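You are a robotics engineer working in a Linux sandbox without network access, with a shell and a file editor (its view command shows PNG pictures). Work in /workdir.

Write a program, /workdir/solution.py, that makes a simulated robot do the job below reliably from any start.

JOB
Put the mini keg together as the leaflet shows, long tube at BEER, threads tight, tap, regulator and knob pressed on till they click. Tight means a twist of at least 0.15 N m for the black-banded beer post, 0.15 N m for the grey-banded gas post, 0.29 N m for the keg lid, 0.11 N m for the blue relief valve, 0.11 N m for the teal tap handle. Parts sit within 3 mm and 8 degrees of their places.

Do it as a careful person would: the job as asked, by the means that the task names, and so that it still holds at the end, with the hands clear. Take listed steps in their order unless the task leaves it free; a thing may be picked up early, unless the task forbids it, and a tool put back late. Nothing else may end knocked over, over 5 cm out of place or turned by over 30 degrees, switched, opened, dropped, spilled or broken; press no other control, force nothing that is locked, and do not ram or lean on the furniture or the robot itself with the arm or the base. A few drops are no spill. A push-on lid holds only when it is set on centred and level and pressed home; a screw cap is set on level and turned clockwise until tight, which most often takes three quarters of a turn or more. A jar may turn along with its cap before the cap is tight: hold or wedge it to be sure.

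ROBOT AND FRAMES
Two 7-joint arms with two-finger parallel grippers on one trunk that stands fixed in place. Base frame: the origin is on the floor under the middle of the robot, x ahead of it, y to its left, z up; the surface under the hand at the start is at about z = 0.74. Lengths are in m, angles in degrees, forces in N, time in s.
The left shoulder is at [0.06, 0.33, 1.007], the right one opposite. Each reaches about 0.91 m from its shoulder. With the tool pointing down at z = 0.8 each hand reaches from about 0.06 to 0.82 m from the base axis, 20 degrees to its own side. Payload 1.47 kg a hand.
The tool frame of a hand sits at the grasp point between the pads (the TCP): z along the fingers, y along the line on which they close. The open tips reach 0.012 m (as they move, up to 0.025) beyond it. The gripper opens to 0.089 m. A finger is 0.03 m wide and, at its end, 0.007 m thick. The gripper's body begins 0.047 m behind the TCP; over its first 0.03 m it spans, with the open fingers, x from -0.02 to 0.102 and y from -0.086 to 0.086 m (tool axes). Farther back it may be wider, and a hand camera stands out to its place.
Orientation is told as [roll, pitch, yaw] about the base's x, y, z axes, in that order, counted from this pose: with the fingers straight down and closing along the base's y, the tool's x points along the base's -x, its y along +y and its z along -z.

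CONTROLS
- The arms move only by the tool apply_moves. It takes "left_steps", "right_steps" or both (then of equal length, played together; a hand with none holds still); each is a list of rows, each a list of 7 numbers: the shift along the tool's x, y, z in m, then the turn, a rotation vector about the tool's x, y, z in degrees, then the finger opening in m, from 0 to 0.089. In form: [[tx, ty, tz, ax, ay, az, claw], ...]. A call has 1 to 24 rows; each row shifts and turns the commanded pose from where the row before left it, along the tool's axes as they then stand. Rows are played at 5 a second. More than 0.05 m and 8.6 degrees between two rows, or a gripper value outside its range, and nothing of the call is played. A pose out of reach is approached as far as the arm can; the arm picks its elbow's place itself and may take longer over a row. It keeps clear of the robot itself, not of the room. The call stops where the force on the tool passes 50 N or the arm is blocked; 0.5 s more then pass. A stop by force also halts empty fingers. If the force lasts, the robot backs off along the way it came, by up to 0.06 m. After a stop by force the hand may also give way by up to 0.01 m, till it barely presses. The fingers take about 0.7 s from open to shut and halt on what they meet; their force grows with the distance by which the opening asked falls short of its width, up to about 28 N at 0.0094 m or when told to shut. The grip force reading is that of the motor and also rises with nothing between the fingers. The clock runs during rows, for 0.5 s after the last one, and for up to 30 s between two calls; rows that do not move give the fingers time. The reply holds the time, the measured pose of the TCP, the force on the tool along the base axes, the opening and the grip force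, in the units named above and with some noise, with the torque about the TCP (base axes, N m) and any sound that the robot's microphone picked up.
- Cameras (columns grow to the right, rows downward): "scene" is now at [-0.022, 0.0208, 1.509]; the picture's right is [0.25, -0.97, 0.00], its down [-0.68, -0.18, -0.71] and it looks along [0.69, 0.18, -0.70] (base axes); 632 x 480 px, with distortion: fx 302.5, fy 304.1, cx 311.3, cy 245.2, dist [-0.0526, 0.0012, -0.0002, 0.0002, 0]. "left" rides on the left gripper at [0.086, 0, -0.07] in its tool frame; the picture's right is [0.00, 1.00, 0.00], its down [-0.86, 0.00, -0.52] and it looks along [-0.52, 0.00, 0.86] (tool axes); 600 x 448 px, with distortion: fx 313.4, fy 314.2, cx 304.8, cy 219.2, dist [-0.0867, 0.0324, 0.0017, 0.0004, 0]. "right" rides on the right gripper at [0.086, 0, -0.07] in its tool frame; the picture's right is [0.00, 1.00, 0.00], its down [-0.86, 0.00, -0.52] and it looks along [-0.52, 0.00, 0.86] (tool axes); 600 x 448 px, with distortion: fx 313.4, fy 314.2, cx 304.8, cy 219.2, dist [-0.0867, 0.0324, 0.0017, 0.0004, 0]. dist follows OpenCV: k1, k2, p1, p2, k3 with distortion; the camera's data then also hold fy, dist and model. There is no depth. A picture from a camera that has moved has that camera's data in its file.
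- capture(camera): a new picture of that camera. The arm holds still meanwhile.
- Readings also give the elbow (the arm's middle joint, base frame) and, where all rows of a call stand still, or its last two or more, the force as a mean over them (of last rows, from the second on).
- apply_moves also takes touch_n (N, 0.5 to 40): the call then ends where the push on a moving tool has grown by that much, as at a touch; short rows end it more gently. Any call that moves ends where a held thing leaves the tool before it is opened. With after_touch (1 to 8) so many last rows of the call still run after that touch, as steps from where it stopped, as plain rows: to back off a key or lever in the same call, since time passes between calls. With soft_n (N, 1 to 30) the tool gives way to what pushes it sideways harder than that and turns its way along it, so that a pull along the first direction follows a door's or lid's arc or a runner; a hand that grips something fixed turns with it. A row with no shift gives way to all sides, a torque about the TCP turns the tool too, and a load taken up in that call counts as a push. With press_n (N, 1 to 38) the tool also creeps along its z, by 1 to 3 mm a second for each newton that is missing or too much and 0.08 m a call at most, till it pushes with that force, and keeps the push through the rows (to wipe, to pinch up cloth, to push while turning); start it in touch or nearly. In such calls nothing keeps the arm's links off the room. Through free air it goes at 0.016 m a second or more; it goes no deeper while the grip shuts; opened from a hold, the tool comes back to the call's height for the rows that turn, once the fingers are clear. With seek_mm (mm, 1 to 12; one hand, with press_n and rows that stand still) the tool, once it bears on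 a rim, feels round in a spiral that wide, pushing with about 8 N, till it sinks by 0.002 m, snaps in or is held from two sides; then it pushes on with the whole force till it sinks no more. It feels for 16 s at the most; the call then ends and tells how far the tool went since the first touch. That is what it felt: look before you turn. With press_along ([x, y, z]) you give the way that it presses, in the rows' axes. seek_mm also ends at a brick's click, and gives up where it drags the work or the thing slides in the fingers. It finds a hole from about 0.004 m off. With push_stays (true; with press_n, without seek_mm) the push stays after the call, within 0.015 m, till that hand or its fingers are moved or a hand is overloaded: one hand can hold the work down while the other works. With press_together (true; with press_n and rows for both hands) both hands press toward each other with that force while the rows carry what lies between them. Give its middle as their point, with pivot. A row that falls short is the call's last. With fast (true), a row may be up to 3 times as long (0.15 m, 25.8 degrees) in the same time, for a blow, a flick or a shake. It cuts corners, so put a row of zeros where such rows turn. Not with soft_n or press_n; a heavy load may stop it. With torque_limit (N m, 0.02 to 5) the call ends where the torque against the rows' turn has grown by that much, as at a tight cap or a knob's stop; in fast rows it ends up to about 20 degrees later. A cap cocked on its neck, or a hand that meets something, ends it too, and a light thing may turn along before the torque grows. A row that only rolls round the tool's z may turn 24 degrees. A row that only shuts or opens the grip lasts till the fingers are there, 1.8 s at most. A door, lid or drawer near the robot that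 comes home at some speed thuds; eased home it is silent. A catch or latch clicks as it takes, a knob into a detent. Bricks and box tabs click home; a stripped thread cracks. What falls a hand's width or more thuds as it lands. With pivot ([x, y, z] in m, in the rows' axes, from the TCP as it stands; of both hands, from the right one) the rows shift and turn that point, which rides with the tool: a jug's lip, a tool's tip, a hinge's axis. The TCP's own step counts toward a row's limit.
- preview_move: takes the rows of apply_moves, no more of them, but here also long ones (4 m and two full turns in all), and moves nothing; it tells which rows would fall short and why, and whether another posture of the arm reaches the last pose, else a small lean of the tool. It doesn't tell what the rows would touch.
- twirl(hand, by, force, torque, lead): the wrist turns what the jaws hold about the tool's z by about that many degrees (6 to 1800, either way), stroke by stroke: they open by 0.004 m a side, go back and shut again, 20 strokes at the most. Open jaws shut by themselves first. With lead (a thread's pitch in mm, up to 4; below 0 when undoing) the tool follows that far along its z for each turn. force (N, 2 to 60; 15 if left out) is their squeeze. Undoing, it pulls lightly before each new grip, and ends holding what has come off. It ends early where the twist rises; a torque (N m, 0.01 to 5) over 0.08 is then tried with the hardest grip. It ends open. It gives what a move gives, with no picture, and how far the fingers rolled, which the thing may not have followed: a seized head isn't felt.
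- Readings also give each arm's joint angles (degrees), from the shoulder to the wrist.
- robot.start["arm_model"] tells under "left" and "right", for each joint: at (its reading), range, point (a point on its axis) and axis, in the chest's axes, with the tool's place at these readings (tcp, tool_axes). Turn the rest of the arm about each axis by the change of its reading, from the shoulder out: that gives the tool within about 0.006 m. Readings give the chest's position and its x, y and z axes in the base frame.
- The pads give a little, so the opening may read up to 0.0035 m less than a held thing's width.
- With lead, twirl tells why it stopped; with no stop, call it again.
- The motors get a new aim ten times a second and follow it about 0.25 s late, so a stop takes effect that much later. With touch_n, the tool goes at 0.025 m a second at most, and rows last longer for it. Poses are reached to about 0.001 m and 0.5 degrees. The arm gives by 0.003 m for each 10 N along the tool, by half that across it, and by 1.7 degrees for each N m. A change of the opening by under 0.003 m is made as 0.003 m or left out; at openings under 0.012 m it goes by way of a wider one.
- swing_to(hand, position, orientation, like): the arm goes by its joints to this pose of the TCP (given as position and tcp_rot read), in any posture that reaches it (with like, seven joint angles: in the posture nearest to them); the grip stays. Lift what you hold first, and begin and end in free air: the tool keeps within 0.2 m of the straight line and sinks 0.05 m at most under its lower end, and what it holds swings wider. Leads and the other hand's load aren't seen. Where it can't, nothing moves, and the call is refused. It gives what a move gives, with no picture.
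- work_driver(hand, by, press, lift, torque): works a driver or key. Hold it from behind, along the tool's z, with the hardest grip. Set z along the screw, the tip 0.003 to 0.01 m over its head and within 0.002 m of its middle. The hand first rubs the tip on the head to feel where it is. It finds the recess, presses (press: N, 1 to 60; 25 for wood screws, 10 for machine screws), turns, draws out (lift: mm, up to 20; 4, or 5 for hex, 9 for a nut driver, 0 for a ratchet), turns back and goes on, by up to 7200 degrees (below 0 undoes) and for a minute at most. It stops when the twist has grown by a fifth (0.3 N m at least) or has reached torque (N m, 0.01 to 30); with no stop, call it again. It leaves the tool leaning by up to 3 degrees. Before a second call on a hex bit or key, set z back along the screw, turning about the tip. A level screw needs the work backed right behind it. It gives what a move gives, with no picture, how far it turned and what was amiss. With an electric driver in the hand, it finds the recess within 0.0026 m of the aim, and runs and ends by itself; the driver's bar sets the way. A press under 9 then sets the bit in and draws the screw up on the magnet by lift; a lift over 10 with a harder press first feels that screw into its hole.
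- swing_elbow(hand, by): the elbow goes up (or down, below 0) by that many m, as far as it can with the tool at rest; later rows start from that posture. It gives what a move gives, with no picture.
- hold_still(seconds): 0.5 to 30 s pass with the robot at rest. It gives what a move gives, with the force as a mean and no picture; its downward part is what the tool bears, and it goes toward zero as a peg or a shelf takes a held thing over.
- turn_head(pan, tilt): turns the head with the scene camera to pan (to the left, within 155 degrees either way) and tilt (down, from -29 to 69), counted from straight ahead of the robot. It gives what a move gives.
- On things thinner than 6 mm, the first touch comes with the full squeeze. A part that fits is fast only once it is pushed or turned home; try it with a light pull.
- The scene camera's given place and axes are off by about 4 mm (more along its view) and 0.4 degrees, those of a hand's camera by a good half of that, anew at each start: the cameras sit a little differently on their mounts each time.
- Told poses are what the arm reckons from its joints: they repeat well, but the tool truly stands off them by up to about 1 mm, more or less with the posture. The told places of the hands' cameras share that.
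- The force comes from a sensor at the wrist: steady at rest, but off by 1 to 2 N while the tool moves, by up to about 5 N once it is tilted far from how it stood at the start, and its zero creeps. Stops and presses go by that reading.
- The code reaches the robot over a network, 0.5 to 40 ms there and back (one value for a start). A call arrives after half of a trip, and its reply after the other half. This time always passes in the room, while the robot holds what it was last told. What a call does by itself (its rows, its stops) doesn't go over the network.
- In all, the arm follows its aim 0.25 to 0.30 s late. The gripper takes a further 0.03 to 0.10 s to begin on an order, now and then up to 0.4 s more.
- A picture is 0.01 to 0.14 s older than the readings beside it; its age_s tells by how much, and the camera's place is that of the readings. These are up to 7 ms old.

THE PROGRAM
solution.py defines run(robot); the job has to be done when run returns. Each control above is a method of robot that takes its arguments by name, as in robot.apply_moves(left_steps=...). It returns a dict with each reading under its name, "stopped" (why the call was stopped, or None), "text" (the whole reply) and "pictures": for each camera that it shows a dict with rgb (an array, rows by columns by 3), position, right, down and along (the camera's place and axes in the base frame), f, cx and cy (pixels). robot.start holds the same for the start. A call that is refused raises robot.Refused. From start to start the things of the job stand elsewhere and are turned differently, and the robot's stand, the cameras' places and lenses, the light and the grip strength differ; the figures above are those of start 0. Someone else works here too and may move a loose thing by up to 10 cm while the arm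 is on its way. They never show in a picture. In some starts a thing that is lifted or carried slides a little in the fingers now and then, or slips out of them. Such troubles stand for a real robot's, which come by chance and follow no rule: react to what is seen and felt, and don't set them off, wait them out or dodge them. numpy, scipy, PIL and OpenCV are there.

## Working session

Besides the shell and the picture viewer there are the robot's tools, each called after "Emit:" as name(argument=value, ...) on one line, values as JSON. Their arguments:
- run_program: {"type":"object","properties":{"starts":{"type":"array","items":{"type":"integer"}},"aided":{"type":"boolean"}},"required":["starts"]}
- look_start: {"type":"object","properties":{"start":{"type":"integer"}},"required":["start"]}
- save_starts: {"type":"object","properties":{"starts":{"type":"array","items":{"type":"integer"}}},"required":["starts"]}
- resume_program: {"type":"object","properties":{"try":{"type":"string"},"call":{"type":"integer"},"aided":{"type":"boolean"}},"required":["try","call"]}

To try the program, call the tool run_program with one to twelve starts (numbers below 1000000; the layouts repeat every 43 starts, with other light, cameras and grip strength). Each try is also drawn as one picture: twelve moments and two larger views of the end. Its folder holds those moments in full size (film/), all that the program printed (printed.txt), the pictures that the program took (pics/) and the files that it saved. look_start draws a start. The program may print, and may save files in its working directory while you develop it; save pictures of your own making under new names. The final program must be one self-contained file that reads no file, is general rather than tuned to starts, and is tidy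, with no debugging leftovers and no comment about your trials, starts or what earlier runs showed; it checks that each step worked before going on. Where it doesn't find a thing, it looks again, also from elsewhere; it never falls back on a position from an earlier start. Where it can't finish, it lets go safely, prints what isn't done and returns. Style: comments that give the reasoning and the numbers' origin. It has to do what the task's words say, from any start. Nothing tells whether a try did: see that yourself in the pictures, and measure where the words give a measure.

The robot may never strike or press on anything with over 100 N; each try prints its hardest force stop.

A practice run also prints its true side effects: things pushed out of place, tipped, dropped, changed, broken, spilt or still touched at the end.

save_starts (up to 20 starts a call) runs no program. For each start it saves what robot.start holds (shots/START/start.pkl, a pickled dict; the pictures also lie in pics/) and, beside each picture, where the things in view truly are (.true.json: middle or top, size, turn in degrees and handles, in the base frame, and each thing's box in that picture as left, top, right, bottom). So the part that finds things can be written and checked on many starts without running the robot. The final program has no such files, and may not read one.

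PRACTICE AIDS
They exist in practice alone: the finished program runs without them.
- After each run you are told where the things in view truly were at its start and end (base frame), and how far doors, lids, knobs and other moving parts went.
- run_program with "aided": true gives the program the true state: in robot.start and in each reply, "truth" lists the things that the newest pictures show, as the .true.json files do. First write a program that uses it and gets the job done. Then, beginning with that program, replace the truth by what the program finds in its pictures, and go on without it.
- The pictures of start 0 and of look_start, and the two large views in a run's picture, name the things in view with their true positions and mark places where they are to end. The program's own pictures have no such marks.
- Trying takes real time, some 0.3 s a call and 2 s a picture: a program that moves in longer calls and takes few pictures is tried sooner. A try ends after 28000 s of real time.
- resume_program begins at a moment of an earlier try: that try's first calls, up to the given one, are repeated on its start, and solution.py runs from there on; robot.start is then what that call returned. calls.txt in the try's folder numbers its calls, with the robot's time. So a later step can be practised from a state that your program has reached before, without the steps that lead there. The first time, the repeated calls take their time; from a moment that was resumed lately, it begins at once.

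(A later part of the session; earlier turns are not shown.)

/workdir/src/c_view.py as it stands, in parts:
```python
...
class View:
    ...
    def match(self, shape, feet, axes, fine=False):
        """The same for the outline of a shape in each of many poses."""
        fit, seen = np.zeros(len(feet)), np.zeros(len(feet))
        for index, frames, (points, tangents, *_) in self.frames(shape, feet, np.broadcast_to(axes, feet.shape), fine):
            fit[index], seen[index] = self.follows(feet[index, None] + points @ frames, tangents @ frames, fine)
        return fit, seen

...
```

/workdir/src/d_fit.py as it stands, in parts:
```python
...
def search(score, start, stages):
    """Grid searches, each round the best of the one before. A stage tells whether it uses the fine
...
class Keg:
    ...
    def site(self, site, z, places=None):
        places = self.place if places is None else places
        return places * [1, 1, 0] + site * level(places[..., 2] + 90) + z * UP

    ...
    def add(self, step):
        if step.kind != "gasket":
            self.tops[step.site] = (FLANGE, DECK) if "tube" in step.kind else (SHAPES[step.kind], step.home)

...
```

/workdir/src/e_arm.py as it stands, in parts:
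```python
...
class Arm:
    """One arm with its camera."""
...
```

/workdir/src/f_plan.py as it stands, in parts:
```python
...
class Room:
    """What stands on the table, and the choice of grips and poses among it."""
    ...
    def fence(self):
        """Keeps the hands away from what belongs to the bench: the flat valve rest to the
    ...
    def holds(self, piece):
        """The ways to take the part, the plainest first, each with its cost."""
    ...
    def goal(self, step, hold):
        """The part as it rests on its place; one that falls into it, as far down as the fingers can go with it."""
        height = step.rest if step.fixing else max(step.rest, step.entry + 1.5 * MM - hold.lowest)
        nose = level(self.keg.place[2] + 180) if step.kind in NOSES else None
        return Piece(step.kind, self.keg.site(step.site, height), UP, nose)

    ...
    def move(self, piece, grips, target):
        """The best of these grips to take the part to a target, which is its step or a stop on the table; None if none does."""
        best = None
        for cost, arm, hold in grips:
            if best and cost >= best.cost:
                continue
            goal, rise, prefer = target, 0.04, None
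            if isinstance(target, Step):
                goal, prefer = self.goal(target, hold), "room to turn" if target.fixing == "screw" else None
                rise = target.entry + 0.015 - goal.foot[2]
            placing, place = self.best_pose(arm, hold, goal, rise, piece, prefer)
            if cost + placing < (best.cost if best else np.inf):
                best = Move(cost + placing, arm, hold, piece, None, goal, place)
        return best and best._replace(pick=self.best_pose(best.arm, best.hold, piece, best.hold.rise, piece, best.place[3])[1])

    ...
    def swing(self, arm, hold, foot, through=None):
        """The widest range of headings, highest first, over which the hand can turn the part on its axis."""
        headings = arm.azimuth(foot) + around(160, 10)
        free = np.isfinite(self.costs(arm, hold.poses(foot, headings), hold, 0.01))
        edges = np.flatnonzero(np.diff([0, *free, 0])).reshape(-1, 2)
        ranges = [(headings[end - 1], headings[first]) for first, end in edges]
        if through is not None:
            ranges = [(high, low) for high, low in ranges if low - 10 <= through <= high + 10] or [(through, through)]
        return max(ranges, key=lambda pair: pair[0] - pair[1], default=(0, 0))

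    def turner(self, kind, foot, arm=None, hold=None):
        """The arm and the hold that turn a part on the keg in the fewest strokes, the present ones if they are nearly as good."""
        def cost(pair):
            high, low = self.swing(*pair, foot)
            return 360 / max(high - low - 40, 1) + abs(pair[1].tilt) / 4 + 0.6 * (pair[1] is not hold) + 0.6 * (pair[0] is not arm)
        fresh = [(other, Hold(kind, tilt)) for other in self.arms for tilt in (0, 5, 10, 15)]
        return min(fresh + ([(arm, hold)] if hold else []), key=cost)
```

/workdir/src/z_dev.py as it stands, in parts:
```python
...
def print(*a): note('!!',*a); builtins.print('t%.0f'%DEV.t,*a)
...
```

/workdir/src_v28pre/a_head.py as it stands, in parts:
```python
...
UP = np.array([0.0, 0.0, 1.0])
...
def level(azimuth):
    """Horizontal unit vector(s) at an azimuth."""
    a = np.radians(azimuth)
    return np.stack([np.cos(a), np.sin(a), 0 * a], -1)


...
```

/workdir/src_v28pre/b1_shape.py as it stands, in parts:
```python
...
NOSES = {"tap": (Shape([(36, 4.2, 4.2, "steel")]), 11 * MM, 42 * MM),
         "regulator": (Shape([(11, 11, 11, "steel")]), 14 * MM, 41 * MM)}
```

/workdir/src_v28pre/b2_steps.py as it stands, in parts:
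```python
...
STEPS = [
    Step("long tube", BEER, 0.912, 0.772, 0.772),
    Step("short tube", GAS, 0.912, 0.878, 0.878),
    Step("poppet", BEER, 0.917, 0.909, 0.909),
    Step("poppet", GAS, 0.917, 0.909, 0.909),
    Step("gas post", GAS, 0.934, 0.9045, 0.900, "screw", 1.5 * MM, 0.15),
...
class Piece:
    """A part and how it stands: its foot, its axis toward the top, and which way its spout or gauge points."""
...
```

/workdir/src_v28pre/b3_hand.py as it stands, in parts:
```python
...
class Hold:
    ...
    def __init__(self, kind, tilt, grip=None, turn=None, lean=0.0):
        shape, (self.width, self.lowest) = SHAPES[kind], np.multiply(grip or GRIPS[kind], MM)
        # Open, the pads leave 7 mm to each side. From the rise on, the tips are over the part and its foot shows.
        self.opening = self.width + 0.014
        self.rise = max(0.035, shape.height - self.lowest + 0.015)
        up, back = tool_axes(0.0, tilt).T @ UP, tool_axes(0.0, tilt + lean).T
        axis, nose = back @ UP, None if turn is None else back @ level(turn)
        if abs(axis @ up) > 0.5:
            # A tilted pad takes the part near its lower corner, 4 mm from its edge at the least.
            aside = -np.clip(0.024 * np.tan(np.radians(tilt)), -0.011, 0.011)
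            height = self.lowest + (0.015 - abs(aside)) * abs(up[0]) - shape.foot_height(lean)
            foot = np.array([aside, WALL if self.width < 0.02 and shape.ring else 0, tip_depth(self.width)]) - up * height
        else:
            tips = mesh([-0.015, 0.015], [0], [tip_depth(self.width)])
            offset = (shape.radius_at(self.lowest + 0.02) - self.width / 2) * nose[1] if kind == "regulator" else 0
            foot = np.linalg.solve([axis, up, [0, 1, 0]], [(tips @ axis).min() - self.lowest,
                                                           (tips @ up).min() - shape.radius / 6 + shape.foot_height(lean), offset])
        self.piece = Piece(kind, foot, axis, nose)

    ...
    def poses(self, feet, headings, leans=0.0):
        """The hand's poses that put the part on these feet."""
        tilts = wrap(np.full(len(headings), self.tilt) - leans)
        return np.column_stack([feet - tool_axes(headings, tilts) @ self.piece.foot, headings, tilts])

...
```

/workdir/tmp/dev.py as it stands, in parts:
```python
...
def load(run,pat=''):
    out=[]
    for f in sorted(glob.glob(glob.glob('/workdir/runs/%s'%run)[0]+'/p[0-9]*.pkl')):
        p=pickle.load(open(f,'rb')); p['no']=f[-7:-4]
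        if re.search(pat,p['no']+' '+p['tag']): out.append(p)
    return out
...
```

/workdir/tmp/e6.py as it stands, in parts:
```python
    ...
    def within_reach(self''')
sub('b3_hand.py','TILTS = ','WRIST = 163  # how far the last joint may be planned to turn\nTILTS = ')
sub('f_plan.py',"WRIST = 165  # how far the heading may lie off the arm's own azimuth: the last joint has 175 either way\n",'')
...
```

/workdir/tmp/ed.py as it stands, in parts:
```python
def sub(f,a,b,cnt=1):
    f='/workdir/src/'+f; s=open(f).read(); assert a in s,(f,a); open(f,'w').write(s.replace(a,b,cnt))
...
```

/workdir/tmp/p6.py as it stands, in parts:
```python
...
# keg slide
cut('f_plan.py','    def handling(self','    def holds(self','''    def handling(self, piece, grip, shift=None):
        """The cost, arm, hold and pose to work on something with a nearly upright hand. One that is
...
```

```bash
cd /workdir; sed -n 291,540p src/g_job.py; cat src/z_dev.py
```

```text
        return found if score > 0.12 else None

    def mistaken(self, view, post):
        """Whether a close picture shows the band from the side, and black."""
        return abs(unit(view.position - post.middle) @ post.axis) < 0.9 and pallor([view], self.keg, post) < 0.25

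    def descend(self, arm, hold, pose):
        pose[3] = arm.pose[3] + wrap(pose[3] - arm.pose[3])
        above = shifted(pose, (hold.rise - 0.01) * UP)
        if arm.play(between(arm.pose, above, 0.005, 5) + between(above, pose, 0.005, 5) + [pose], touch_n=5, free=True):
            if arm.position[2] > pose[2] + 0.002:
                raise arm.missed(pose, "the fingers met something on the way down")

    def grasp(self, arm, width, claw=0.0):
        arm.stay(1, claw=claw)
        if abs(arm.gap - width) > 0.005:
            raise arm.missed(arm.pose, f"the fingers shut to {arm.gap / MM:.0f} mm")

    def take(self, move):
        arm, hold, self.move, self.offered = move.arm, move.hold, move, False
        self.grasp(arm, hold.width)
        # The pads have drawn it to their middle; along them it is where it was seen.
        taken = move.piece.moved(arm.axes.T, -arm.axes.T @ arm.position)
        taken.foot[1], taken.axis = hold.piece.foot[1], unit(taken.axis * [1, 0, 1])
        arm.held = hold.piece = taken
        self.room.loose.remove(move.piece)
        self.rise(arm, 0.035)

    def put_down(self, move):
        arm = move.arm
        self.fly(arm, shifted(move.place, 0.03 * UP))
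        arm.lower(0.034, 2.5)
        load = arm.load
        self.room.loose.insert(0, Piece.at(load.kind, np.array([*load.middle[:2], move.goal.place[2], load.heading]),
                                           np.copysign(move.goal.lean, load.lean)))
        self.release(arm, move.hold)

    def put_back(self, move):
        """Puts the carried part down where it came from, or elsewhere if the hand, as it now holds it, does not get there."""
        upright = move.piece.kind not in TOPPLERS and move.piece.upright
        stops = [move.piece, *self.room.stops(move.piece, upright)]
        moves = (self.room.move(move.piece, [(0, move.arm, move.hold)], stop) for stop in stops)
        self.put_down(next(filter(None, moves), move._replace(goal=move.piece, place=move.pick)))

    def release(self, arm, hold):
        arm.held = None
        arm.stay(1, claw=hold.opening - 0.004)
        self.rise(arm, hold.rise)

    # ------------------------------------------------------------------ onto the keg

    def unhook(self, gasket):
        """Takes a gasket that hangs on the neck by its high side, which levels it."""
        hold = Hold("gasket", 0, (GRIPS["gasket"][0], 1))
        poses = hold.poses(gasket.foot, np.array([bearing(-gasket.axis) - 90]))
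        arm = max(self.arms, key=lambda arm: (arm.supple(poses)[0] and arm.stretch(poses)[0] < REACH, not arm.parked))
        arm.claw = hold.opening + 0.004
        self.travel(arm, shifted(poses[0], hold.rise * UP))
        self.descend(arm, hold, poses[0])
        self.room.loose.append(Piece("gasket", gasket.foot))
        move = Move(0, arm, hold, self.room.loose[-1], poses[0], None, poses[0])
        self.take(move)
        return move

    def mount(self, step, move=None):
        """Fetches the part unless it is in hand, sets it on and makes it fast. Tells whether that felt right."""
        move = move or self.fetch(step)
        arm, hold = move.arm, move.hold
        self.seat(arm, hold, step, move.place[3])
        if step.fixing == "screw":
            return self.screw(step, arm.load.foot, arm, hold)
        if step.fixing == "snap":
            arm.press(26)
        self.release(arm, hold)
        # The gasket drops the last 14 mm and often wedges on the neck, which doesn't show from above; it has yet to be pressed down.
        return arm.clicked if step.fixing else step.kind != "gasket"

    def finish(self, step, piece):
        """Makes a part fast that is already on its place: turns it on, or presses it down with the
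        finger tips, which also feel whether its top is where it belongs."""
        if step.fixing == "screw":
            return self.screw(step, piece.foot)
        if step.kind == "gasket" and piece.foot[2] >= step.entry:
            return self.mount(step, self.unhook(piece))
        gap = 2 * NECK.radius + 0.005 if step.kind == "gasket" else 0.0  # astride the neck
        cost, arm, hold, pose = self.room.handling(piece, (gap / MM, piece.shape.height / MM + 3))
        if np.isinf(cost):
            raise Mishap("there is no room to press on it")
        arm.claw = gap
        self.travel(arm, shifted(pose, 0.03 * UP))
        arm.lower(0.037 + piece.foot[2] - step.home, 7)
        arm.press(28 if step.fixing else 10)
        home = abs(arm.position[2] - pose[2] + 0.003 + piece.foot[2] - step.home) < 0.002
        self.rise(arm, 0.03)
        return home and (not step.fixing or any(arm.clicked for arm in self.arms))

    def hover(self, arm, hold, step, heading):
        """Holds the part off to the side of its place as the camera sees it, so that both show."""
        pose = hold.poses(self.keg.site(step.site, step.entry), np.array([heading]))[0]
        sight = unit(hold.piece.foot - CAMERA)
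        aside = axes_of(pose) @ np.cross(sight, [0, 1, 0]) * (min(self.keg.tops[step.site][0].radius, 0.023) + max(hold.piece.shape.radius, 0.014))
        if step.kind == "long tube":  # its end has to show against bare steel: behind the port, away from the labels
            aside = 0.022 * level(heading + 90)
            aside *= np.sign(aside @ (self.keg.site(MIDDLE, 0) + 0.07 * level(self.keg.place[2]) - pose[:3]))
        self.fly(arm, shifted(pose, aside + (0.012 + max(0, -aside[2])) * UP))

    def sight(self, arm, hold, step):
        """Measures the part in the hand and its place on the keg in one picture, so that the camera's errors cancel.
        The place is the mean of what the labels and its own outline tell; None if neither shows where it was."""
        view = arm.look()
        arm.held = hold.piece = in_hand(view, hold)
        view.hide(arm.load.points())
        shape, z = self.keg.tops[step.site]
        feet = [self.keg.site(step.site, z)] if self.keg.follow(view, 0.003, 0) else []
        foot, fit = locate(view, shape, self.keg.site(step.site, z), 0.0014 if feet else 0.0028)
        feet += [foot] * int(fit > 0.25)
        return np.mean(feet, 0) if feet else None

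    def seat(self, arm, hold, step, heading):
        """Sets the part on its place, and a threaded one into its thread. After a miss it looks at the
        keg anew, and from the third try on it aims round the place."""
        for attempt, miss in enumerate([np.zeros(3)] * 2 + list(2.5 * MM * level(np.array([0, 180, 90, 270.0]) + heading))):
            if attempt in (1, 4):
                self.view_keg(arm)
            self.hover(arm, hold, step, heading)
            tilt, target = hold.tilt, self.sight(arm, hold, step)
            if abs(hold.tilt - tilt) > 6:  # it has tipped between the pads, and the hand has to tip back as far
                cost, pose = self.room.best_pose(arm, hold, self.room.goal(step, hold), 0.02, prefer=heading)
                if np.isinf(cost):
                    raise Mishap("it has tipped in the fingers")
                heading = pose[3]
                self.hover(arm, hold, step, heading)
                target = self.sight(arm, hold, step)
            if target is None and attempt == 0:
                continue
            target = self.keg.site(step.site, DECK) if target is None else target
            if self.set_on(arm, hold, step, target + miss, attempt > 0):
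                if step.fixing != "screw" or self.catch_thread(arm, hold, step):
                    return
            arm.stay(1, claw=0.0)
            if arm.line(shifted(arm.pose, max(step.entry + 0.008 - arm.load.foot[2], 0) * UP), 0.002, touch_n=7):
                arm.held = None
                raise Mishap("it is stuck on its place")
        raise Mishap("it would not go on")

    def set_on(self, arm, hold, step, target, wary):
        """Lowers the part until it touches, and tells by the depth whether it went in."""
        heading, goal, self.offered = arm.pose[3], self.room.goal(step, hold), True
        if step.kind in NOSES:
            heading += wrap(hold.heading(goal.nose) - heading)
        rest = goal.foot[2]
        over = hold.poses(at_height(target, step.entry + 0.006), np.array([heading]))[0]
        beside = shifted(over, max(0, arm.pose[2] - over[2]) * UP)
        arm.play(between(arm.pose, beside, 0.02, 7) + between(beside, over, 0.01, 7) + [over], free=True)
        if step.kind in TOPPLERS:
            # A push would tip these in the fingers, so they only peck. Once the tip is in, they go down along their own axis.
            for peck in PECKS:
                arm.play([shifted(arm.pose, (over[2] - 0.003 - arm.pose[2]) * UP)] + [shifted(over, peck - 0.003 * UP)] * 2, free=True)
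                if not arm.lower(0.009, 2.5, 1.3 * MM):
                    axis = arm.load.axis
                    arm.line(shifted(arm.pose, axis * (rest - arm.load.foot[2]) / axis[2]), 0.005, touch_n=8)
                    break
        else:
            # A push slides it in over the chamfers; from farther off it has to feel for the hole.
            arm.lower(step.entry + 0.006 - rest + 0.004, 7)
            if arm.load.foot[2] > rest + 0.003 or (wary and step.fixing == "screw"):
                arm.press(8, seek_mm=4)
        return arm.load.foot[2] < rest + 0.003

    # ------------------------------------------------------------------ threads

    def catch_thread(self, arm, hold, step):
        """Gives the part its first stroke, and tells whether the thread holds it."""
        foot = arm.load.foot
        _, low = self.room.swing(arm, hold, foot, arm.pose[3])
        arm.stay(1, claw=arm.gap - 0.005)
        self.stroke(arm, hold, step, foot, low)
        return arm.pull()

    def regrip(self, step, foot, arm, hold):
        """Changes to the hand and the grip that turn the part best: upright, only the last joint has to move."""
        better, grip = self.room.turner(step.kind, foot, arm, hold)
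        if grip is not hold:
            piece, (heading, _) = Piece(step.kind, foot), self.room.swing(better, grip, foot)
            if hold:
                heading -= (heading - arm.pose[3]) % 60 * ("post" in step.kind)  # onto flats of the hexagon
                self.release(arm, hold)
            if not any(self.approach(better, grip, grip.poses(piece.foot, np.array([heading]))[0], piece) for _ in range(2)):
                raise Mishap("it was not found again on the keg")
            foot[:] = piece.foot
            self.grasp(better, grip.width, grip.width - 0.005)
        return better, grip

    def screw(self, step, foot, arm=None, hold=None):
        """Turns the part clockwise stroke by stroke, fast and with a light grip until the twist rises, and then tight."""
        if arm:
            arm.held = None
        arm, hold = self.regrip(step, foot, arm, hold)
        high, low = self.room.swing(arm, hold, foot, arm.pose[3])
        turned, width = 0.0, arm.gap
        while turned < 2400:
            if arm.pose[3] < low + 40:
                back = high - arm.pose[3]
                back -= back % 60 * ("post" in step.kind)
                if back < 30:
                    raise Mishap("there is no room to turn it")
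                arm.stay(1, claw=width + 0.01)
                headings = arm.pose[3] + np.linspace(0, back, 1 + int(np.ceil(back / 20)))
                arm.play(hold.poses(foot, np.append(headings[1:], [headings[-1]] * 2)), fast=True, free=True)
            self.grasp(arm, width, width - 0.004)
            start = arm.pose[3]
            if self.stroke(arm, hold, step, foot, low) and arm.pose[3] > low + 15 and self.tighten(arm, hold, step, foot, low, width):
                self.release(arm, hold)
                return True
            turned += max(start - arm.pose[3], 30)
        raise Mishap("it does not get tight")

    def stroke(self, arm, hold, step, foot, low):
        """Turns down to that heading, following the thread. Tells whether the twist stopped it:
        0.07 N m is more than a free thread takes and less than the light grip passes on."""
        start, stride = arm.pose[3], 23.5 if abs(hold.tilt) < 2 else 12
        headings = np.linspace(start, low, 1 + max(1, int(np.ceil((start - low) / stride))))[1:]
        feet = foot - np.outer(np.minimum((start - headings) / 360 * step.pitch, max(0, foot[2] - step.home)), UP)
        stopped = arm.play(hold.poses(feet, headings), torque_limit=0.07, fast=True)
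        foot[2] -= min((start - arm.pose[3]) / 360 * step.pitch, max(0, foot[2] - step.home))
        return stopped is not None

    def tighten(self, arm, hold, step, foot, low, width):
        """Turns on with the hardest grip, a few degrees at a time and with the twist read at rest. Tells whether
        it reached 1.3 times what is asked, or, where the pads or the keg slip before that, at least 1.1 times."""
        arm.stay(1, claw=width + 0.008)
        slack, twists = arm.twist(foot), [0.0]
        self.grasp(arm, width)
        while arm.pose[3] > low and max(twists) < 1.3 * step.twist:
            if len(twists) > 7 and max(twists[-7:]) < max(twists[:-7]) + 0.01:
                return max(twists) > 1.1 * step.twist
            turned = arm.pose - [0, 0, 0, 3 if twists[-1] < 0.7 * step.twist else 1, 0]
            arm.play(hold.poses(foot, turned[3:4]))
            twists.append(arm.twist(foot) - slack)
        return max(twists) >= 1.3 * step.twist


def run(robot):
    job = Job(robot)
    try:
        job.run()
    except Mishap as mishap:
        job.let_go()
        print(f"Not finished ({mishap}); left to do:", ", ".join(step.kind for step in job.steps))


# ============================== development only ==============================
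import re, pickle, time, traceback, builtins, os
np.set_printoptions(precision=4, suppress=True, linewidth=200)
NAMES={'long dip tube':'long tube','short dip tube':'short tube','poppet':'poppet','grey-banded gas post':'gas post','black-banded beer post':'beer post','lid gasket':'gasket','keg lid':'lid','blue relief valve':'valve','black beer tap':'tap','grey gas regulator':'regulator','teal tap handle':'handle','yellow pressure knob':'knob'}
class DEV: job=None; n=0; calls=0; t=0; tag=''; truth=None; T={}; log=None; cheat=False; surveys=0; most=8
def note(*a):
    if DEV.log is None: DEV.log=open('log.txt','w')
    builtins.print(*a,file=DEV.log,flush=True)
def print(*a): note('!!',*a); builtins.print('t%.0f'%DEV.t,*a)
def truefoot(t):
    n=NAMES[t['name']]; c=np.array(t['centre']); off={'tap':0.016,'regulator':0.0045}.get(n,0)
    return at_height(c-off*level(np.array(t['yaw']-90.)),t['foot_top_z'][0])
class Spy:
    def __init__(s,r): s.r=r; s.start=r.start; s.Refused=r.Refused; s.last=r.start
    def __getattr__(s,name):
        def f(**k):
            out=getattr(s.r,name)(**k); DEV.calls+=1
            if name=='capture':
                c=k['camera']; p=dict(out['pictures'][c]); DEV.n+=1; DEV.truth=out.get('truth'); j=DEV.job
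                a=[a for a in j.arms if a.side==c]
                fr=[f.name for f in traceback.extract_stack()[:-1] if f.name not in('look','f','wrapped')][-1]
                p.update(cam=c,tag=fr+' '+(j.steps[0].kind if j.steps else ''),truth=DEV.truth,call=DEV.calls,read={kk:v for kk,v in {**s.last,**out}.items() if kk not in('pictures','truth')},
                         keg=j.keg.place.copy(),todo=len(j.steps),leaflet=j.room.leaflet.place.copy(),mount=a[0].mount.copy() if a else None,cast=a[0].cast.copy() if a else None,
                         held=a and a[0].held and (a[0].held.kind,a[0].held.foot.copy(),a[0].held.axis.copy(),a[0].held.nose),lowest=j.move and j.move.hold.lowest,
                         loose=[(q.kind,q.foot.copy(),q.axis.copy(),q.nose) for q in j.room.loose],stand=j.room.stand)
                pickle.dump(p,open('p%03d.pkl'%DEV.n,'wb')); note('#%d   pic %03d %s'%(DEV.calls,DEV.n,p['tag']))
                return out
            s.last=out; DEV.t=out['t']; h=k.get('hand') or ('left' if 'left_steps' in k else 'right')
            extra=[l for l in out['text'].split('\n') if not l.startswith(('left','right','chest','head','t:','truth','stopped'))]
            R=Rotation.from_euler('xyz',out[h+'_tcp_rot'],degrees=True).as_matrix()*[-1,1,-1]
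            fr=[f.name for f in traceback.extract_stack()[:-1] if f.name not in('call','send','play','line','stay','f','wrapped')][-1]
            note('#%d t%.1f %s %s n%d'%(DEV.calls,out['t'],h[0],fr if name=='apply_moves' else name,len(k.get(h+'_steps',[]))),','.join('%s=%s'%(kk[:6],np.round(np.array(v,float),2)) for kk,v in k.items() if 'steps' not in kk and kk not in('hand','press_along') and v is not False),
                 '%.4f %.4f %.4f'%tuple(out[h+'_position']),'h%.1f t%.1f'%(wrap(bearing(R[:,1])+90),np.degrees(np.arctan2(R[2,0],-R[2,2]))),'F%.1f,%.1f,%.1f'%tuple(out[h+'_contact_force']),'T%.2f,%.2f,%.2f'%tuple(out[h+'_wrist_torque']) if fr in('tighten','press','stroke') else '','g%.1f/%.0f'%(out[h+'_finger_gap']*1000,out[h+'_gripper_force']),
                 'q3=%.0f q7=%.0f'%(out[h+'_joint angles'][2],out[h+'_joint angles'][6]),re.sub(r' \(\w+ hand\)|stopped in |the force on the tool changed by as much as was asked|; the commanded.*','',out['stopped'] or '')[:110],*[e[:200] for e in extra])
            return out
        return f
def true_pieces(truth):
    return [(Piece(NAMES[t['name']],truefoot(t),UP,level(t['yaw']-90.) if NAMES[t['name']] in NOSES else None),t) for t in truth or [] if t['name'] in NAMES]
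def boxmid(q): return q.middle+(0 if q.nose is None else q.nose*{'tap':0.016,'regulator':0.0045}[q.kind])
def wrap_method(cls,name,after=None,before=None):
    old=getattr(cls,name)
    def wrapped(self,*a,**k):
        if before: before(self,*a)
        r=old(self,*a,**k)
        if after:
            o=after(self,r,*a)
            if o is not None: r=o
        return r
    setattr(cls,name,wrapped)
_look=Arm.look
def look(self):
    v=_look(self); v.truth=DEV.truth; return v
Arm.look=look
def after_stock(job,r,views):
    T={}
    for v in views:
        for p,t in true_pieces(v.truth): T[(p.kind,tuple(t['centre']))]=(p,t)
    want=[s.kind for s in job.steps]; good=[]
    for p,t in T.values():
        if p.kind not in want or (min(apart(p.foot,job.keg.site(s,0)) for s in(BEER,MIDDLE,GAS))<0.01 and t['tilt']<30 and p.foot[2]>0.76): continue
        if t['tilt']>8:
            m=[q for q in job.room.loose if q.kind==p.kind and (not q.upright or t['tilt']<30) and np.linalg.norm(boxmid(q)-t['centre'])<0.007]
            print('LYING',p.kind,t['centre'],t['tilt'],'found' if m else 'MISSED'); good+=m[:1]; continue
        m=[q for q in job.room.loose if q.kind==p.kind and q.upright and np.linalg.norm(q.middle-p.middle)<0.006 and (p.nose is None or p.nose@q.nose>0.96)]
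        if not m and DEV.cheat!=2: print('MISSED',p.kind,(p.foot-job.keg.site(0,0)).round(3))
        good.append(m[0] if m else p)
    if T and DEV.cheat: job.room.loose=good; job.room.stand=[] if DEV.surveys==0 else job.room.stand; job.room.note_stand()
    note('stock',[(q.kind,q.foot.round(3).tolist(),round(q.lean)) for q in job.room.loose],'keg',job.keg.place,'leaflet',job.room.leaflet.place)
_stock=Job.take_stock
def take_stock(job,views):
    if DEV.cheat!=2: _stock(job,views)
    else: job.room.loose=[]
    after_stock(job,None,views)
Job.take_stock=take_stock
def before_survey(job):
    DEV.surveys+=1
    if DEV.surveys>DEV.most: raise RuntimeError('dev stop')
wrap_method(Job,'survey',None,before_survey)
wrap_method(Job,'catch_thread',lambda j,r,*a: note('      CAUGHT',r))
def after_tight(j,r,arm,hold,step,foot,*a): note('      TIGHT',r,step.kind,'%.3f'%arm.twist(foot),'turned %.0f'%DEV.turned)
wrap_method(Job,'tighten',after_tight)
def before_stroke(j,arm,*a): DEV.h0=arm.pose[3]
def after_stroke(j,r,arm,*a): DEV.turned+=DEV.h0-arm.pose[3]
wrap_method(Job,'stroke',after_stroke,before_stroke)
_do=Job.do
def do(job,step):
    DEV.turned=0; DEV.pressed=False
    if DEV.cheat and step.site in getattr(DEV,'skip',[]) and step.kind in ('tap','regulator','handle','knob','valve'): return print('SKIP',step.kind)
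    try: _do(job,step)
    except Skip:
        print('SKIP',step.kind)
        if step.kind in('gas post','beer post','lid','tap','regulator'): DEV.skip=getattr(DEV,'skip',[])+[step.site]
Job.do=do
class Skip(Exception): pass
def before_fetch(job,step):
    if DEV.cheat and not any(p.kind==step.kind for p in job.room.loose): raise Skip
wrap_method(Job,'fetch',None,before_fetch)
_confirm=Job.confirm
def confirm(job,view,piece):
    r=_confirm(job,view,piece)
    if r: return r
    c=[(p,t) for p,t in true_pieces(view.truth) if p.kind==piece.kind]
    near=[p for p,t in c if t['tilt']<5 and apart(p.foot,piece.foot)<0.008]
    if near: print('CONFIRM FAILED',piece.kind)
    if DEV.cheat and near: return near[0]
Job.confirm=confirm
def after_confirm(job,r,view,piece):
    c=[(p,t) for p,t in true_pieces(view.truth) if p.kind==piece.kind]
    if c and r:
        p,t=min(c,key=lambda c:apart(c[0].foot,piece.foot))
        if not piece.upright: return note('      confirm lying',((boxmid(r)-t['centre'])*1000).round(1),'heading %.0f lean %.0f'%(r.heading,r.lean),t['yaw'],t['tilt'])
        note('      confirm err',((r.foot-p.foot)*1000).round(1),'nose',None if p.nose is None else wrap(bearing(r.nose)-bearing(p.nose)).round(),'moved',(apart(p.foot,piece.foot)*1000).round())
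        if apart(r.foot,p.foot)>0.003 or (p.nose is not None and p.nose@r.nose<0.99):
            print('BAD CONFIRM',p.kind)
            if DEV.cheat and t['tilt']<5: return p
wrap_method(Job,'confirm',after_confirm)
def after_plan(room,m,piece,step):
    if not m: return print('no plan',piece.kind,(piece.foot-room.keg.site(0,0)).round(3))
    note('== plan',piece.kind,m.arm.side,'cost %.1f tilt %.0f width %.0f'%(m.cost,m.hold.tilt,m.hold.width*1000),'pick',m.pick,'place',m.place)
wrap_method(Room,'plan',after_plan)
def after_set(job,r,arm,hold,step,*a): note('      SET',r,'aim err',(tool_axes(arm.pose[3],0.).T@(DEV.target-arm.load.foot)*1000).round(1)[:2],'foot z %.4f'%arm.load.foot[2])
wrap_method(Job,'set_on',after_set)
def before_sight(job,arm,hold,step): DEV.f0=hold.piece.foot.copy(); DEV.k0=job.keg.place.copy()
def after_sight(job,r,arm,hold,step):
    DEV.target=r; e=''
    for p,t in true_pieces(DEV.truth):
        if p.kind==step.kind and np.linalg.norm(np.array(t['centre'])-arm.load.middle)<0.04:
            e='true-believed %s tilt %s'%((tool_axes(arm.pose[3],0.).T@(p.middle-arm.load.middle)*[1000,1000,-1000]).round(1),t['tilt'])
    note('      sight: in hand moved',((hold.piece.foot-DEV.f0)*1000).round(1),'lean %.1f %.1f'%(hold.tilt-arm.pose[4],np.degrees(hold.piece.axis[1])),'keg moved',((job.keg.place-DEV.k0)*1000).round(1)[:2],'site',((r-job.keg.site(step.site,r[2]))*1000).round(1)[:2],e)
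wrap_method(Job,'sight',after_sight,before_sight)
def after_view(job,r,*a):
    k=[t for t in DEV.truth or [] if t['name']=='mini keg']
    note('      keg',job.keg.place,*(['err',((job.keg.place-k[0]['centre'])*1000).round(1)[:2],'yaw',k[0]['yaw']] if k else []))
wrap_method(Job,'view_keg',after_view)
def after_check(job,r,step):
    e=None
    for p,t in true_pieces(DEV.truth):
        if p.kind==step.kind and apart(p.foot,job.keg.site(step.site,0))<0.03 and p.foot[2]>0.76:
            e=(p.foot-job.keg.site(step.site,step.home))*1000
            note('      TRUE',e.round(1),'tilt',t['tilt'],'yaw',t['yaw'])
            if abs(e[2])>1.6 or t['tilt']>3: (note if step.kind=='gasket' and not DEV.pressed else print)('NOT HOME',step.kind,e.round(1),t['tilt'])
    note('      CHECK',step.kind,r and ((r.foot-job.keg.site(step.site,step.home))*1000).round(1),np.round(getattr(job.keg,'seen',0),2))
    if e is not None and not r: print('NOT SEEN',step.kind)
wrap_method(Job,'inspect',after_check)
def after_finish(j,r,step,piece): DEV.pressed=True; note('      FINISH',step.kind,r)
wrap_method(Job,'finish',after_finish)
_init=Job.__init__
def init(self,robot): _init(self,robot); DEV.job=self
Job.__init__=init
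_run=run
def run(robot):
    t0=time.time(); DEV.cheat=CHEAT
    try: _run(Spy(robot))
    except Exception: note(traceback.format_exc()); builtins.print(traceback.format_exc()[-400:] if 'dev stop' not in traceback.format_exc() else 'dev stop')
    builtins.print('real %.0f cpu %.0f'%(time.time()-t0,time.process_time()))
```

```bash
cd /workdir; cp -r src src_v29; cat tmp/dev.py; cat tmp/t54.py; cat tmp/t36.py; nproc; free -g | head -2
```

```text
import pickle,glob,sys,re,time
for _f in sorted(glob.glob('/workdir/src/[a-y]*_*.py')): exec(open(_f).read())
np.set_printoptions(precision=4,suppress=True,linewidth=200)
NAMES={'long dip tube':'long tube','short dip tube':'short tube','poppet':'poppet','grey-banded gas post':'gas post','black-banded beer post':'beer post','lid gasket':'gasket','keg lid':'lid','blue relief valve':'valve','black beer tap':'tap','grey gas regulator':'regulator','teal tap handle':'handle','yellow pressure knob':'knob'}
def load(run,pat=''):
    out=[]
    for f in sorted(glob.glob(glob.glob('/workdir/runs/%s'%run)[0]+'/p[0-9]*.pkl')):
        p=pickle.load(open(f,'rb')); p['no']=f[-7:-4]
        if re.search(pat,p['no']+' '+p['tag']): out.append(p)
    return out
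def truefoot(t):
    n=NAMES[t['name']]; c=np.array(t['centre']); off={'tap':0.016,'regulator':0.0045}.get(n,0)
    return at_height(c-off*level(np.array(t['yaw']-90.)),t['foot_top_z'][0])
def crop(v,shape,foot,axis=UP,size=260,half=None,draw=True,label=''):
    axis=np.array(axis,float); mid=foot+axis*shape.height/2; c=v.project(mid); d=np.linalg.norm(mid-v.position)
    half=half or 1.25*np.hypot(shape.radius,shape.height/2)/d*v.focal[0]+4; k=size/2/half
    M=np.array([[k,0,size/2-k*c[0]],[0,k,size/2-k*c[1]]]); im=cv2.warpAffine(v.rgb,M,(size,size),flags=cv2.INTER_CUBIC)
    im=(255*np.clip(im/max(np.percentile(im,98),60),0,1)**0.8).astype(np.uint8)
    if draw:
      for idx,fr,(P,T,*_) in v.frames(shape,foot[None],axis[None],True):
        for q in v.project(foot+P@fr[0]): cv2.circle(im,tuple(int(x) for x in np.round(16*(k*(q-c)+size/2))),8,(255,0,255),-1,cv2.LINE_AA,4)
    cv2.putText(im,label,(2,12),0,0.4,(255,255,0)); return im
def sheet(ims,cols,name='a'):
    ims=list(ims)
    while len(ims)%cols: ims.append(ims[0]*0)
    cv2.imwrite('/workdir/tmp/%s.png'%name,np.vstack([np.hstack(ims[i:i+cols]) for i in range(0,len(ims),cols)])[...,::-1])
def local(v,shape,foot,r=0.008,axis=UP):
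    for rad,st,fine in ((r,0.0007,False),(0.0012,0.0003,True),(0.0003,0.0001,True)):
        F=foot+square_grid(rad,st); s,_=v.match(shape,F,axis,fine); foot=F[s.argmax()]
    return foot,s.max()
def kegtruth(ps):
    for p in ps:
        for t in p['truth'] or []:
            if t['name']=='mini keg': return np.array([*t['centre'][:2],0.9])
def calib(ps,k,shapes=None,verbose=False):
    vs=[View(p) for p in ps]; S=shapes or (PORT,NECK,PORT); mount=np.zeros(6); kp=np.array([k[0],k[1],0.])
    pts=lambda kp:[np.array([kp[0],kp[1],0.9])+s*0.068*level(np.array(90+kp[2])) for s in (-1,0,1)]
    for it in range(2):
        obs=[]
        for v in vs:
            v.remount(mount)
            for i,(sh,f) in enumerate(zip(S,pts(kp))):
                g,s=local(v,sh,f,0.009 if it==0 else 0.002); px=v.project(g+UP*sh.height)
                if s>0.25 and 10<px[0]<590 and 10<px[1]<(270 if abs(px[0]-300)<60 else 330): obs.append((v,i,px,s))
        def res(x):
            r=[]
            for v,i,px,s in obs:
                v.remount(x[:6]); r+=list((v.project(pts(x[6:])[i]+UP*S[i].height)-px)/0.5)
            return np.r_[r,x[:3]/0.003,x[3:6]/0.005]
        o=least_squares(res,np.r_[mount,kp],x_scale=[.001]*8+[.1],loss='soft_l1'); mount,kp=o.x[:6],o.x[6:]
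    r=res(o.x)[:-6]*0.5
    if verbose: print('mount',mount*1000,'keg',(kp[:2]-k[:2])*1000,'%.2f'%kp[2],'n',len(obs),'rms %.2f'%r.std(),'s',np.round([o_[3] for o_ in obs],2))
    return mount,kp,vs
def frame_of(rpy): return Rotation.from_euler('xyz', rpy, degrees=True).as_matrix() @ np.diag([-1.,1,-1])
def handview(p,m):
    r=p['read']; h=p['cam']; R=frame_of(r[h+'_tcp_rot']); v=View(p,m,(np.array(r[h+"_position"]),R))
    for b in finger_boxes(r[h+'_finger_gap']): v.hide(corners(b+np.array([[-1],[1]])*0.001)@R.T+r[h+'_position'])
    return v
def alltruth(ps):
    T={}
    for p in ps:
        for t in p['truth']:
            if t['name'] in NAMES: T[(t['name'],tuple(t['centre']))]=t
    return list(T.values())
def keg_at(p):
    k=Keg(); k.place=p['keg'].copy()
    for st in STEPS[:len(STEPS)-p['todo']]:
        if st.kind!='gasket': k.tops[st.site]=(FLANGE,DECK) if 'tube' in st.kind else (SHAPES[st.kind],st.home)
    return k
def overlay(v,items,c,half,size=400,label='',gamma=0.7):
    k=size/2/half; M=np.array([[k,0,size/2-k*c[0]],[0,k,size/2-k*c[1]]]); im=cv2.warpAffine(v.rgb,M,(size,size),flags=cv2.INTER_CUBIC)
    im=(255*np.clip(im/max(np.percentile(im,98),60),0,1)**gamma).astype(np.uint8)
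    for shape,foot,axis,*col in items:
      for idx,fr,(P,T,*_) in v.frames(shape,foot[None],np.array(axis)[None],True):
        for q in v.project(foot+P@fr[0]): cv2.circle(im,tuple(int(x) for x in np.round(16*(k*(q-c)+size/2))),8,col[0] if col else (255,0,255),-1,cv2.LINE_AA,4)
    cv2.putText(im,label,(2,12),0,0.45,(255,255,0)); return im

def recal(run,ps=None):
    """mounts as the present code would find them"""
    import os
    f='/workdir/tmp/mount_%s.pkl'%run
    if os.path.exists(f): return pickle.load(open(f,'rb'))
    ps=ps or load(run); out={}
    for side in('right','left'):
        mine=[p for p in ps if p['cam']==side][:7]; vs=[handview(p,np.zeros(6)) for p in mine]; k=Keg(); k.place=mine[3]['keg'].copy()
        out[side]=k.calibrate(vs[:3],finger_tip(vs[3:])); out[side+'keg']=k.place
    pickle.dump(out,open(f,'wb')); return out

def cal(run,ps=None):
    """mount and cast per side, keg place"""
    import os
    f='/workdir/tmp/cal_%s.pkl'%run
    if os.path.exists(f): return pickle.load(open(f,'rb'))
    ps=ps or load(run); out={}
    for side in('right','left'):
        mine=[p for p in ps if p['cam']==side][:7]; vs=[handview(p,np.zeros(6)) for p in mine]; k=Keg(); k.place=mine[3]['keg'].copy()
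        m=k.calibrate(vs[:3],finger_tip(vs[3:])); out[side]=(m,k.cast(vs[:3])); out['keg']=k.place
    pickle.dump(out,open(f,'wb')); return out
def hv(p,C):
    v=handview(p,C[p['cam']][0]); v.cast=C[p['cam']][1]; v.truth=p['truth']; return v
def runs(pat):
    import os
    return [os.path.basename(r) for r in sorted(glob.glob('/workdir/runs/'+pat)) if os.path.exists(r+'/p015.pkl')]
exec(open('/workdir/tmp/dev.py').read())
ims=[]
G=SHAPES['gasket']
for run in sum([runs(a) for a in sys.argv[1:]],[]):
    C=cal(run); h=None
    for p in load(run,'sight gasket|sight lid|view_keg gasket'):
        v=hv(p,C); k=keg_at(p); t=[t for t in p['truth'] if t['name']=='lid gasket']
        if 'sight gasket' in p['tag']: h=bearing(v.hand[1][:,1]); continue
        if not t or t[0]['centre'][2]<0.9: continue
        if p['held']:
            kind,foot,axis,nose=p['held']; v.hide(Piece(kind,foot,axis,nose).moved(v.hand[1],v.hand[0]).points())
        def posed(x):
            ax=unit(UP+np.tan(np.radians(x[:,2:3]))*level(x[:,3]))
            return k.site(0,0.9)+x*0 @ np.zeros((4,3)) if False else k.site(0,0.9)+np.column_stack([x[:,:2],0.029*np.sin(np.radians(x[:,2]))]),ax
        X=mesh(around(0.003,0.0005),around(0.003,0.0005),[0,5,10,13,16,19],np.arange(0,360,15.))
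        s=v.match(G,*posed(X),False)[0]; b=X[s.argmax()]; f,ax=posed(b[None])
        print(run,p['no'],p['tag'],'true',t[0]['tilt'],'fit',b[2],'high side rel. held side %.0f'%wrap(b[3]+180-(h+180)),'%.2f flat %.2f'%(s.max(),s[X[:,2]==0].max()))
        if 'lid' in p['tag']: ims.append(overlay(v,[(G,f[0],ax[0])],v.project(k.site(0,0.91)),100,400,run+' '+p['no']+' t%d'%t[0]['tilt'],0.7))
sheet(ims[:12],4)
exec(open('/workdir/tmp/dev.py').read())
sys.path.insert(0,'tmp'); from lay import things
class R: pass
def scene(st):
    T=things(st); k=[t for t in T if t['name']=='mini keg']
    r=R(); r.start=pickle.load(open('shots/%d/start.pkl'%st,'rb')); arms=[Arm(r,'right'),Arm(r,'left')]
    room=Room(arms); room.keg.place=np.array([*k[0]['centre'][:2],0.]); room.fence()
    f=room.leaflet.fit([View(r.start['pictures']['scene'])],room.keg.place+[0.215,0,0],0.064,12)
    for t in T:
        if t['name'] in NAMES:
            n=NAMES[t['name']]
            if not t['tilt']: room.loose.append(Piece(n,truefoot(t),UP,level(t['yaw']-90.) if n in NOSES else None))
    if st==21: room.loose.append(Piece('gas post',np.array([0.704,0.096,0.74]))); room.leaflet.place=np.array([0.7642,0.11,0.5])
    room.note_stand(); return room,f
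def show(m): return '%s%.0f/%.1f'%(m.arm.side[0],m.hold.tilt,m.cost)+('p' if m.hold.width<0.009 else '')+('*' if m.goal.foot[2]<0.77 else '')
if __name__=='__main__':
  for st in map(int,sys.argv[1:]):
    room,f=scene(st); out=[]; t0=time.time()
    for step in STEPS:
        c=[p for p in room.loose if p.kind==step.kind]
        if c:
            m=room.plan(c[0],step)
            if not m:
                s=room.room_for(c[0]); out.append('!!%s %s shift %s'%(step.kind,(c[0].foot-room.keg.site(0,0))[:2],s and s[0]))
                if s is not None: room.keg.place=room.keg.place+s[0]; m=room.plan(c[0],step); out.append(show(m) if m else "NONE")
            elif m.cost>6 or m.goal.foot[2]<0.77: out.append(step.kind+':'+show(m))
            room.loose.remove(c[0])
        else: out.append('(no %s)'%step.kind)
        if step.kind!='gasket': room.keg.tops[step.site]=(FLANGE,DECK) if 'tube' in step.kind else (SHAPES[step.kind],step.home)
    print(st,'L%.2f%s'%(f,(room.leaflet.place-room.keg_home*[1,1,0]).round(3)),room.keg_home[:2],'%.0fs'%(time.time()-t0),' '.join(out))
2
               total        used        free      shared  buff/cache   available
Mem:               3           0           2           0           0           3
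```

```bash
cd /workdir; cat > tmp/e1.py <<'EOF'
import sys; sys.path.insert(0,'/workdir/tmp')
from ed import *
sub('b3_hand.py',"""        self.rise = max(0.035, shape.height - self.lowest + 0.015)
""","""        self.rise = max(0.035, shape.height - self.lowest + 0.015)
        self.clear = shape.height - self.lowest + 0.003  # the least rise that takes the tips off the part
""")
sub('f_plan.py',"rise = target.entry + 0.015 - goal.foot[2]","rise = max(target.entry + 0.015 - goal.foot[2], hold.clear)")
sub('f_plan.py',"hold.poses(foot, headings), hold, 0.01))","hold.poses(foot, headings), hold, hold.clear))")
sub('f_plan.py',"for other in self.arms for tilt in (0, 5, 10, 15)]","for other in self.arms for tilt in (0, 5, 10, 15, 20)]")
EOF
python3 tmp/e1.py; cat > tmp/t56.py <<'EOF'
exec(open('/workdir/tmp/dev.py').read())
class R: pass
r=R(); r.start=pickle.load(open('shots/0/start.pkl','rb')); arms=[Arm(r,'right'),Arm(r,'left')]
for x in (0.55,0.6,0.65,0.68):
  for y in (-0.12,-0.05,0,0.05,0.12):
    room=Room(arms); room.keg.place=np.array([x,y,0.]); room.fence(); room.leaflet.place=np.array([x+0.215,y,0]); out=[]
    for st in STEPS:
        if st.fixing=='screw':
            foot=room.keg.site(st.site,st.rest); a,h=room.turner(st.kind,foot); hi,lo=room.swing(a,h,foot)
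            out.append('%s %s t%.0f %.0f'%(st.kind,a.side[0],h.tilt,hi-lo))
        if st.kind in('tap','regulator','handle','knob'):
            p=Piece(st.kind,np.array([x-0.1,y-0.2,0.74]),UP,level(180.) if st.kind in NOSES else None)
            m=room.move(p,[(c,a,h) for c,h in room.holds(p) for a in arms],st); out.append('[%s t%.0f]'%(m.arm.side[0],m.hold.tilt) if m else '[NONE]')
        room.keg.add(st)
    print(x,y,' | '.join(out))
EOF
python3 tmp/t56.py
```

```text
0.55 -0.12 gas post r t0 320 | beer post r t0 320 | lid r t0 320 | valve r t0 320 | [r t0] | [r t0] | handle r t0 320 | [r t0] | [r t0]
0.55 -0.05 gas post r t0 320 | beer post r t0 320 | lid r t0 320 | valve r t0 320 | [r t0] | [l t0] | handle r t0 320 | [r t0] | [r t0]
0.55 0 gas post r t0 320 | beer post r t0 320 | lid r t0 320 | valve r t0 320 | [r t0] | [l t0] | handle r t0 320 | [r t0] | [l t0]
0.55 0.05 gas post r t0 320 | beer post r t0 320 | lid r t0 320 | valve r t0 320 | [r t0] | [l t0] | handle r t0 320 | [r t0] | [l t0]
0.55 0.12 gas post l t0 320 | beer post r t0 320 | lid r t0 320 | valve r t0 320 | [l t0] | [l t0] | handle r t0 320 | [l t0] | [l t0]
0.6 -0.12 gas post r t0 320 | beer post r t0 320 | lid r t0 320 | valve r t0 320 | [r t0] | [r t0] | handle r t0 320 | [r t0] | [r t0]
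0.6 -0.05 gas post r t0 320 | beer post r t0 320 | lid r t0 320 | valve r t0 320 | [r t0] | [l t0] | handle r t0 320 | [r t0] | [l t0]
0.6 0 gas post r t0 320 | beer post r t0 320 | lid r t0 320 | valve r t0 320 | [r t0] | [l t0] | handle r t0 320 | [r t0] | [l t0]
0.6 0.05 gas post l t0 320 | beer post r t0 320 | lid r t0 320 | valve r t0 320 | [r t0] | [l t0] | handle r t0 320 | [r t0] | [l t0]
0.6 0.12 gas post l t0 320 | beer post r t0 320 | lid l t0 320 | valve l t0 320 | [l t0] | [l t0] | handle l t0 320 | [l t0] | [l t0]
0.65 -0.12 gas post r t0 320 | beer post r t0 320 | lid r t0 320 | valve r t0 320 | [r t0] | [r t5] | handle r t0 320 | [r t0] | [r t5]
0.65 -0.05 gas post l t0 320 | beer post r t0 320 | lid r t0 320 | valve r t0 320 | [r t0] | [l t10] | handle r t0 320 | [r t0] | [l t10]
0.65 0 gas post l t0 320 | beer post r t0 320 | lid r t0 320 | valve r t0 320 | [r t5] | [l t5] | handle r t5 120 | [r t5] | [l t5]
0.65 0.05 gas post l t0 320 | beer post r t0 320 | lid l t0 320 | valve l t0 320 | [r t10] | [l t0] | handle r t15 120 | [r t15] | [l t0]
0.65 0.12 gas post l t0 320 | beer post l t0 320 | lid l t0 320 | valve l t0 320 | [l t5] | [l t0] | handle l t10 120 | [l t10] | [l t0]
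0.68 -0.12 gas post r t5 160 | beer post r t0 320 | lid r t0 320 | valve r t0 320 | [r t5] | [r t10] | handle r t5 160 | [r t5] | [r t15]
0.68 -0.05 gas post l t10 120 | beer post r t0 320 | lid r t0 320 | valve r t5 160 | [r t10] | [l t10] | handle r t10 120 | [r t10] | [l t15]
0.68 0 gas post l t0 320 | beer post r t0 320 | lid r t10 120 | valve r t15 120 | [r t10] | [l t10] | handle r t20 120 | [r t20] | [l t10]
0.68 0.05 gas post l t0 320 | beer post r t10 120 | lid l t0 320 | valve l t5 160 | [r t10] | [l t10] | handle r t20 100 | [r t20] | [l t10]
0.68 0.12 gas post l t0 320 | beer post l t5 160 | lid l t0 320 | valve l t0 320 | [l t10] | [l t5] | handle l t20 120 | [l t20] | [l t5]
```

```bash
cd /workdir; cat > tmp/t57.py <<'EOF'
import re,glob,collections
G=collections.defaultdict(list)
for f in sorted(glob.glob('/workdir/runs/02[3-9]*/log.txt')):
    kind=None; L=open(f).read().split('\n'); first=False
    for i,l in enumerate(L):
        m=re.match(r'== plan (.*) (left|right) cost \S+ tilt (\S+) width (\d+)',l)
        if m: kind=(m[1],m[4]); tilt=m[3]; first=True
        if ' grasp ' in l and first and kind:
            g=float(re.search(r' g([\d.]+)/',l)[1]); first=False; later=[]
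            for l2 in L[i+1:i+14]:
                if 'sight:' in l2 or 'pic' in l2: break
                mm=re.search(r' g([\d.]+)/',l2)
                if mm: later.append(float(mm[1]))
            G[kind].append('%.1f>%.1f'%(g,later[-1] if later else -1)+('(t%s)'%tilt if kind[0]=='gasket' else ''))
for k in sorted(G): print(k,' '.join(G[k][-22:]))
EOF
python3 tmp/t57.py
```

```text
('beer post', '25') 24.1>24.1 23.9>23.9 27.2>27.2 24.0>24.0 23.9>23.9 24.0>24.0 27.2>27.2 23.9>23.9 24.3>24.3 24.1>24.1 26.5>26.5 24.0>24.0 27.1>27.1 24.1>24.1
('gas post', '25') 24.1>24.1 23.9>23.9 27.2>27.2 24.0>24.0 23.9>23.9 24.0>24.0 27.2>26.4 23.9>23.9 24.0>24.0 27.7>27.2 46.3>0.0 23.9>23.9 27.5>27.5 23.9>23.9 24.1>24.1
('gasket', '10') 9.5>9.5(t0) 9.7>9.7(t0) 8.8>8.8(t0) 9.6>9.6(t0) 9.7>9.7(t0) 9.5>9.5(t0) 9.5>9.5(t0) 9.5>9.5(t0) 9.7>9.7(t0) 9.5>9.5(t0) 9.7>9.7(t0) 9.5>9.5(t0) 9.7>4.4(t-5) 6.4>4.4(t-5) 0.0>0.0(t0) 9.7>9.7(t0)
('gasket', '58') 56.0>55.2(t0) 56.0>55.2(t0) 55.3>55.3(t0) 55.7>54.7(t0) 52.4>52.1(t0) 51.6>50.8(t0) 50.3>50.0(t-5) 52.4>52.0(t0)
('handle', '25') 25.2>34.9
('handle', '26') 25.2>25.5 25.6>25.6 25.6>25.6 25.6>25.6 25.7>25.7 25.7>25.7 25.1>25.1 25.1>25.1 25.5>25.2 25.6>25.6 25.2>25.2 25.3>25.3 25.6>0.0 25.2>25.2
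('knob', '28') 26.9>26.9 27.6>27.6 26.8>26.8 27.6>27.6 27.5>27.5 26.9>26.9 27.0>27.0 26.7>26.7 26.9>26.9 28.0>28.0 27.6>27.6 26.6>26.6
('lid', '58') 58.0>57.7 57.6>57.6 58.0>0.0 57.6>57.6 57.6>57.6 58.0>58.0 57.6>57.6 58.1>58.1 57.5>57.5 58.0>58.0 57.3>57.3 56.8>56.8 57.5>57.5 57.6>57.6
('long tube', '14') 14.3>14.0 14.0>13.6 13.7>13.7 14.5>14.5 14.0>13.6 13.7>13.7 13.6>13.6 14.5>14.5 14.4>14.4 14.3>14.3 14.3>14.3 13.2>13.2 14.5>14.5 14.0>13.6 14.4>14.4 14.5>14.0
('poppet', '12') 12.0>11.6 12.0>12.0 12.0>12.0 12.0>12.0 12.1>12.1 12.1>12.1 12.1>12.1 12.1>12.1 12.2>12.2 12.2>12.2 11.9>11.9 11.9>11.9 12.0>12.0 12.0>12.0 12.0>12.0 12.0>12.0 12.1>12.1 12.1>12.1 12.0>12.0 12.0>12.0 11.9>11.9 11.5>11.5
('regulator', '28') 27.7>27.7 27.6>27.6 27.6>27.6 27.6>27.6 27.5>27.5 27.5>27.5 27.7>27.7 27.5>27.5 27.7>27.7 27.6>27.6 27.5>27.5 27.6>27.6 27.7>27.7
('short tube', '14') 8.0>0.0 8.0>0.0 8.0>0.0 8.0>0.0 8.0>0.0 8.0>0.0 8.0>0.0 13.7>13.7 13.1>13.1 14.5>14.5 13.2>24.4 13.2>13.2 14.4>14.4 13.9>13.9 14.5>14.5 14.4>14.1 14.0>14.0 13.7>13.7 14.0>14.0 14.5>14.5 14.0>14.0 14.0>14.0
('tap', '27') 26.9>26.9 26.8>26.8 26.9>26.9 26.9>26.9 26.9>26.9 26.9>26.9 26.9>26.9 26.8>26.8 26.9>26.9 26.9>26.9 27.0>27.0 26.7>26.7 26.9>26.9 26.7>26.7 26.9>26.9 26.9>26.9 26.6>26.6
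('tap', '8') 7.6>7.6
('valve', '21') 20.7>20.7 20.3>20.3 20.8>20.8 20.3>20.3 20.7>20.7 20.7>20.7 20.9>20.9 21.3>20.8 20.7>20.7 20.9>20.9 20.7>20.7 20.7>20.7 20.9>20.9
```

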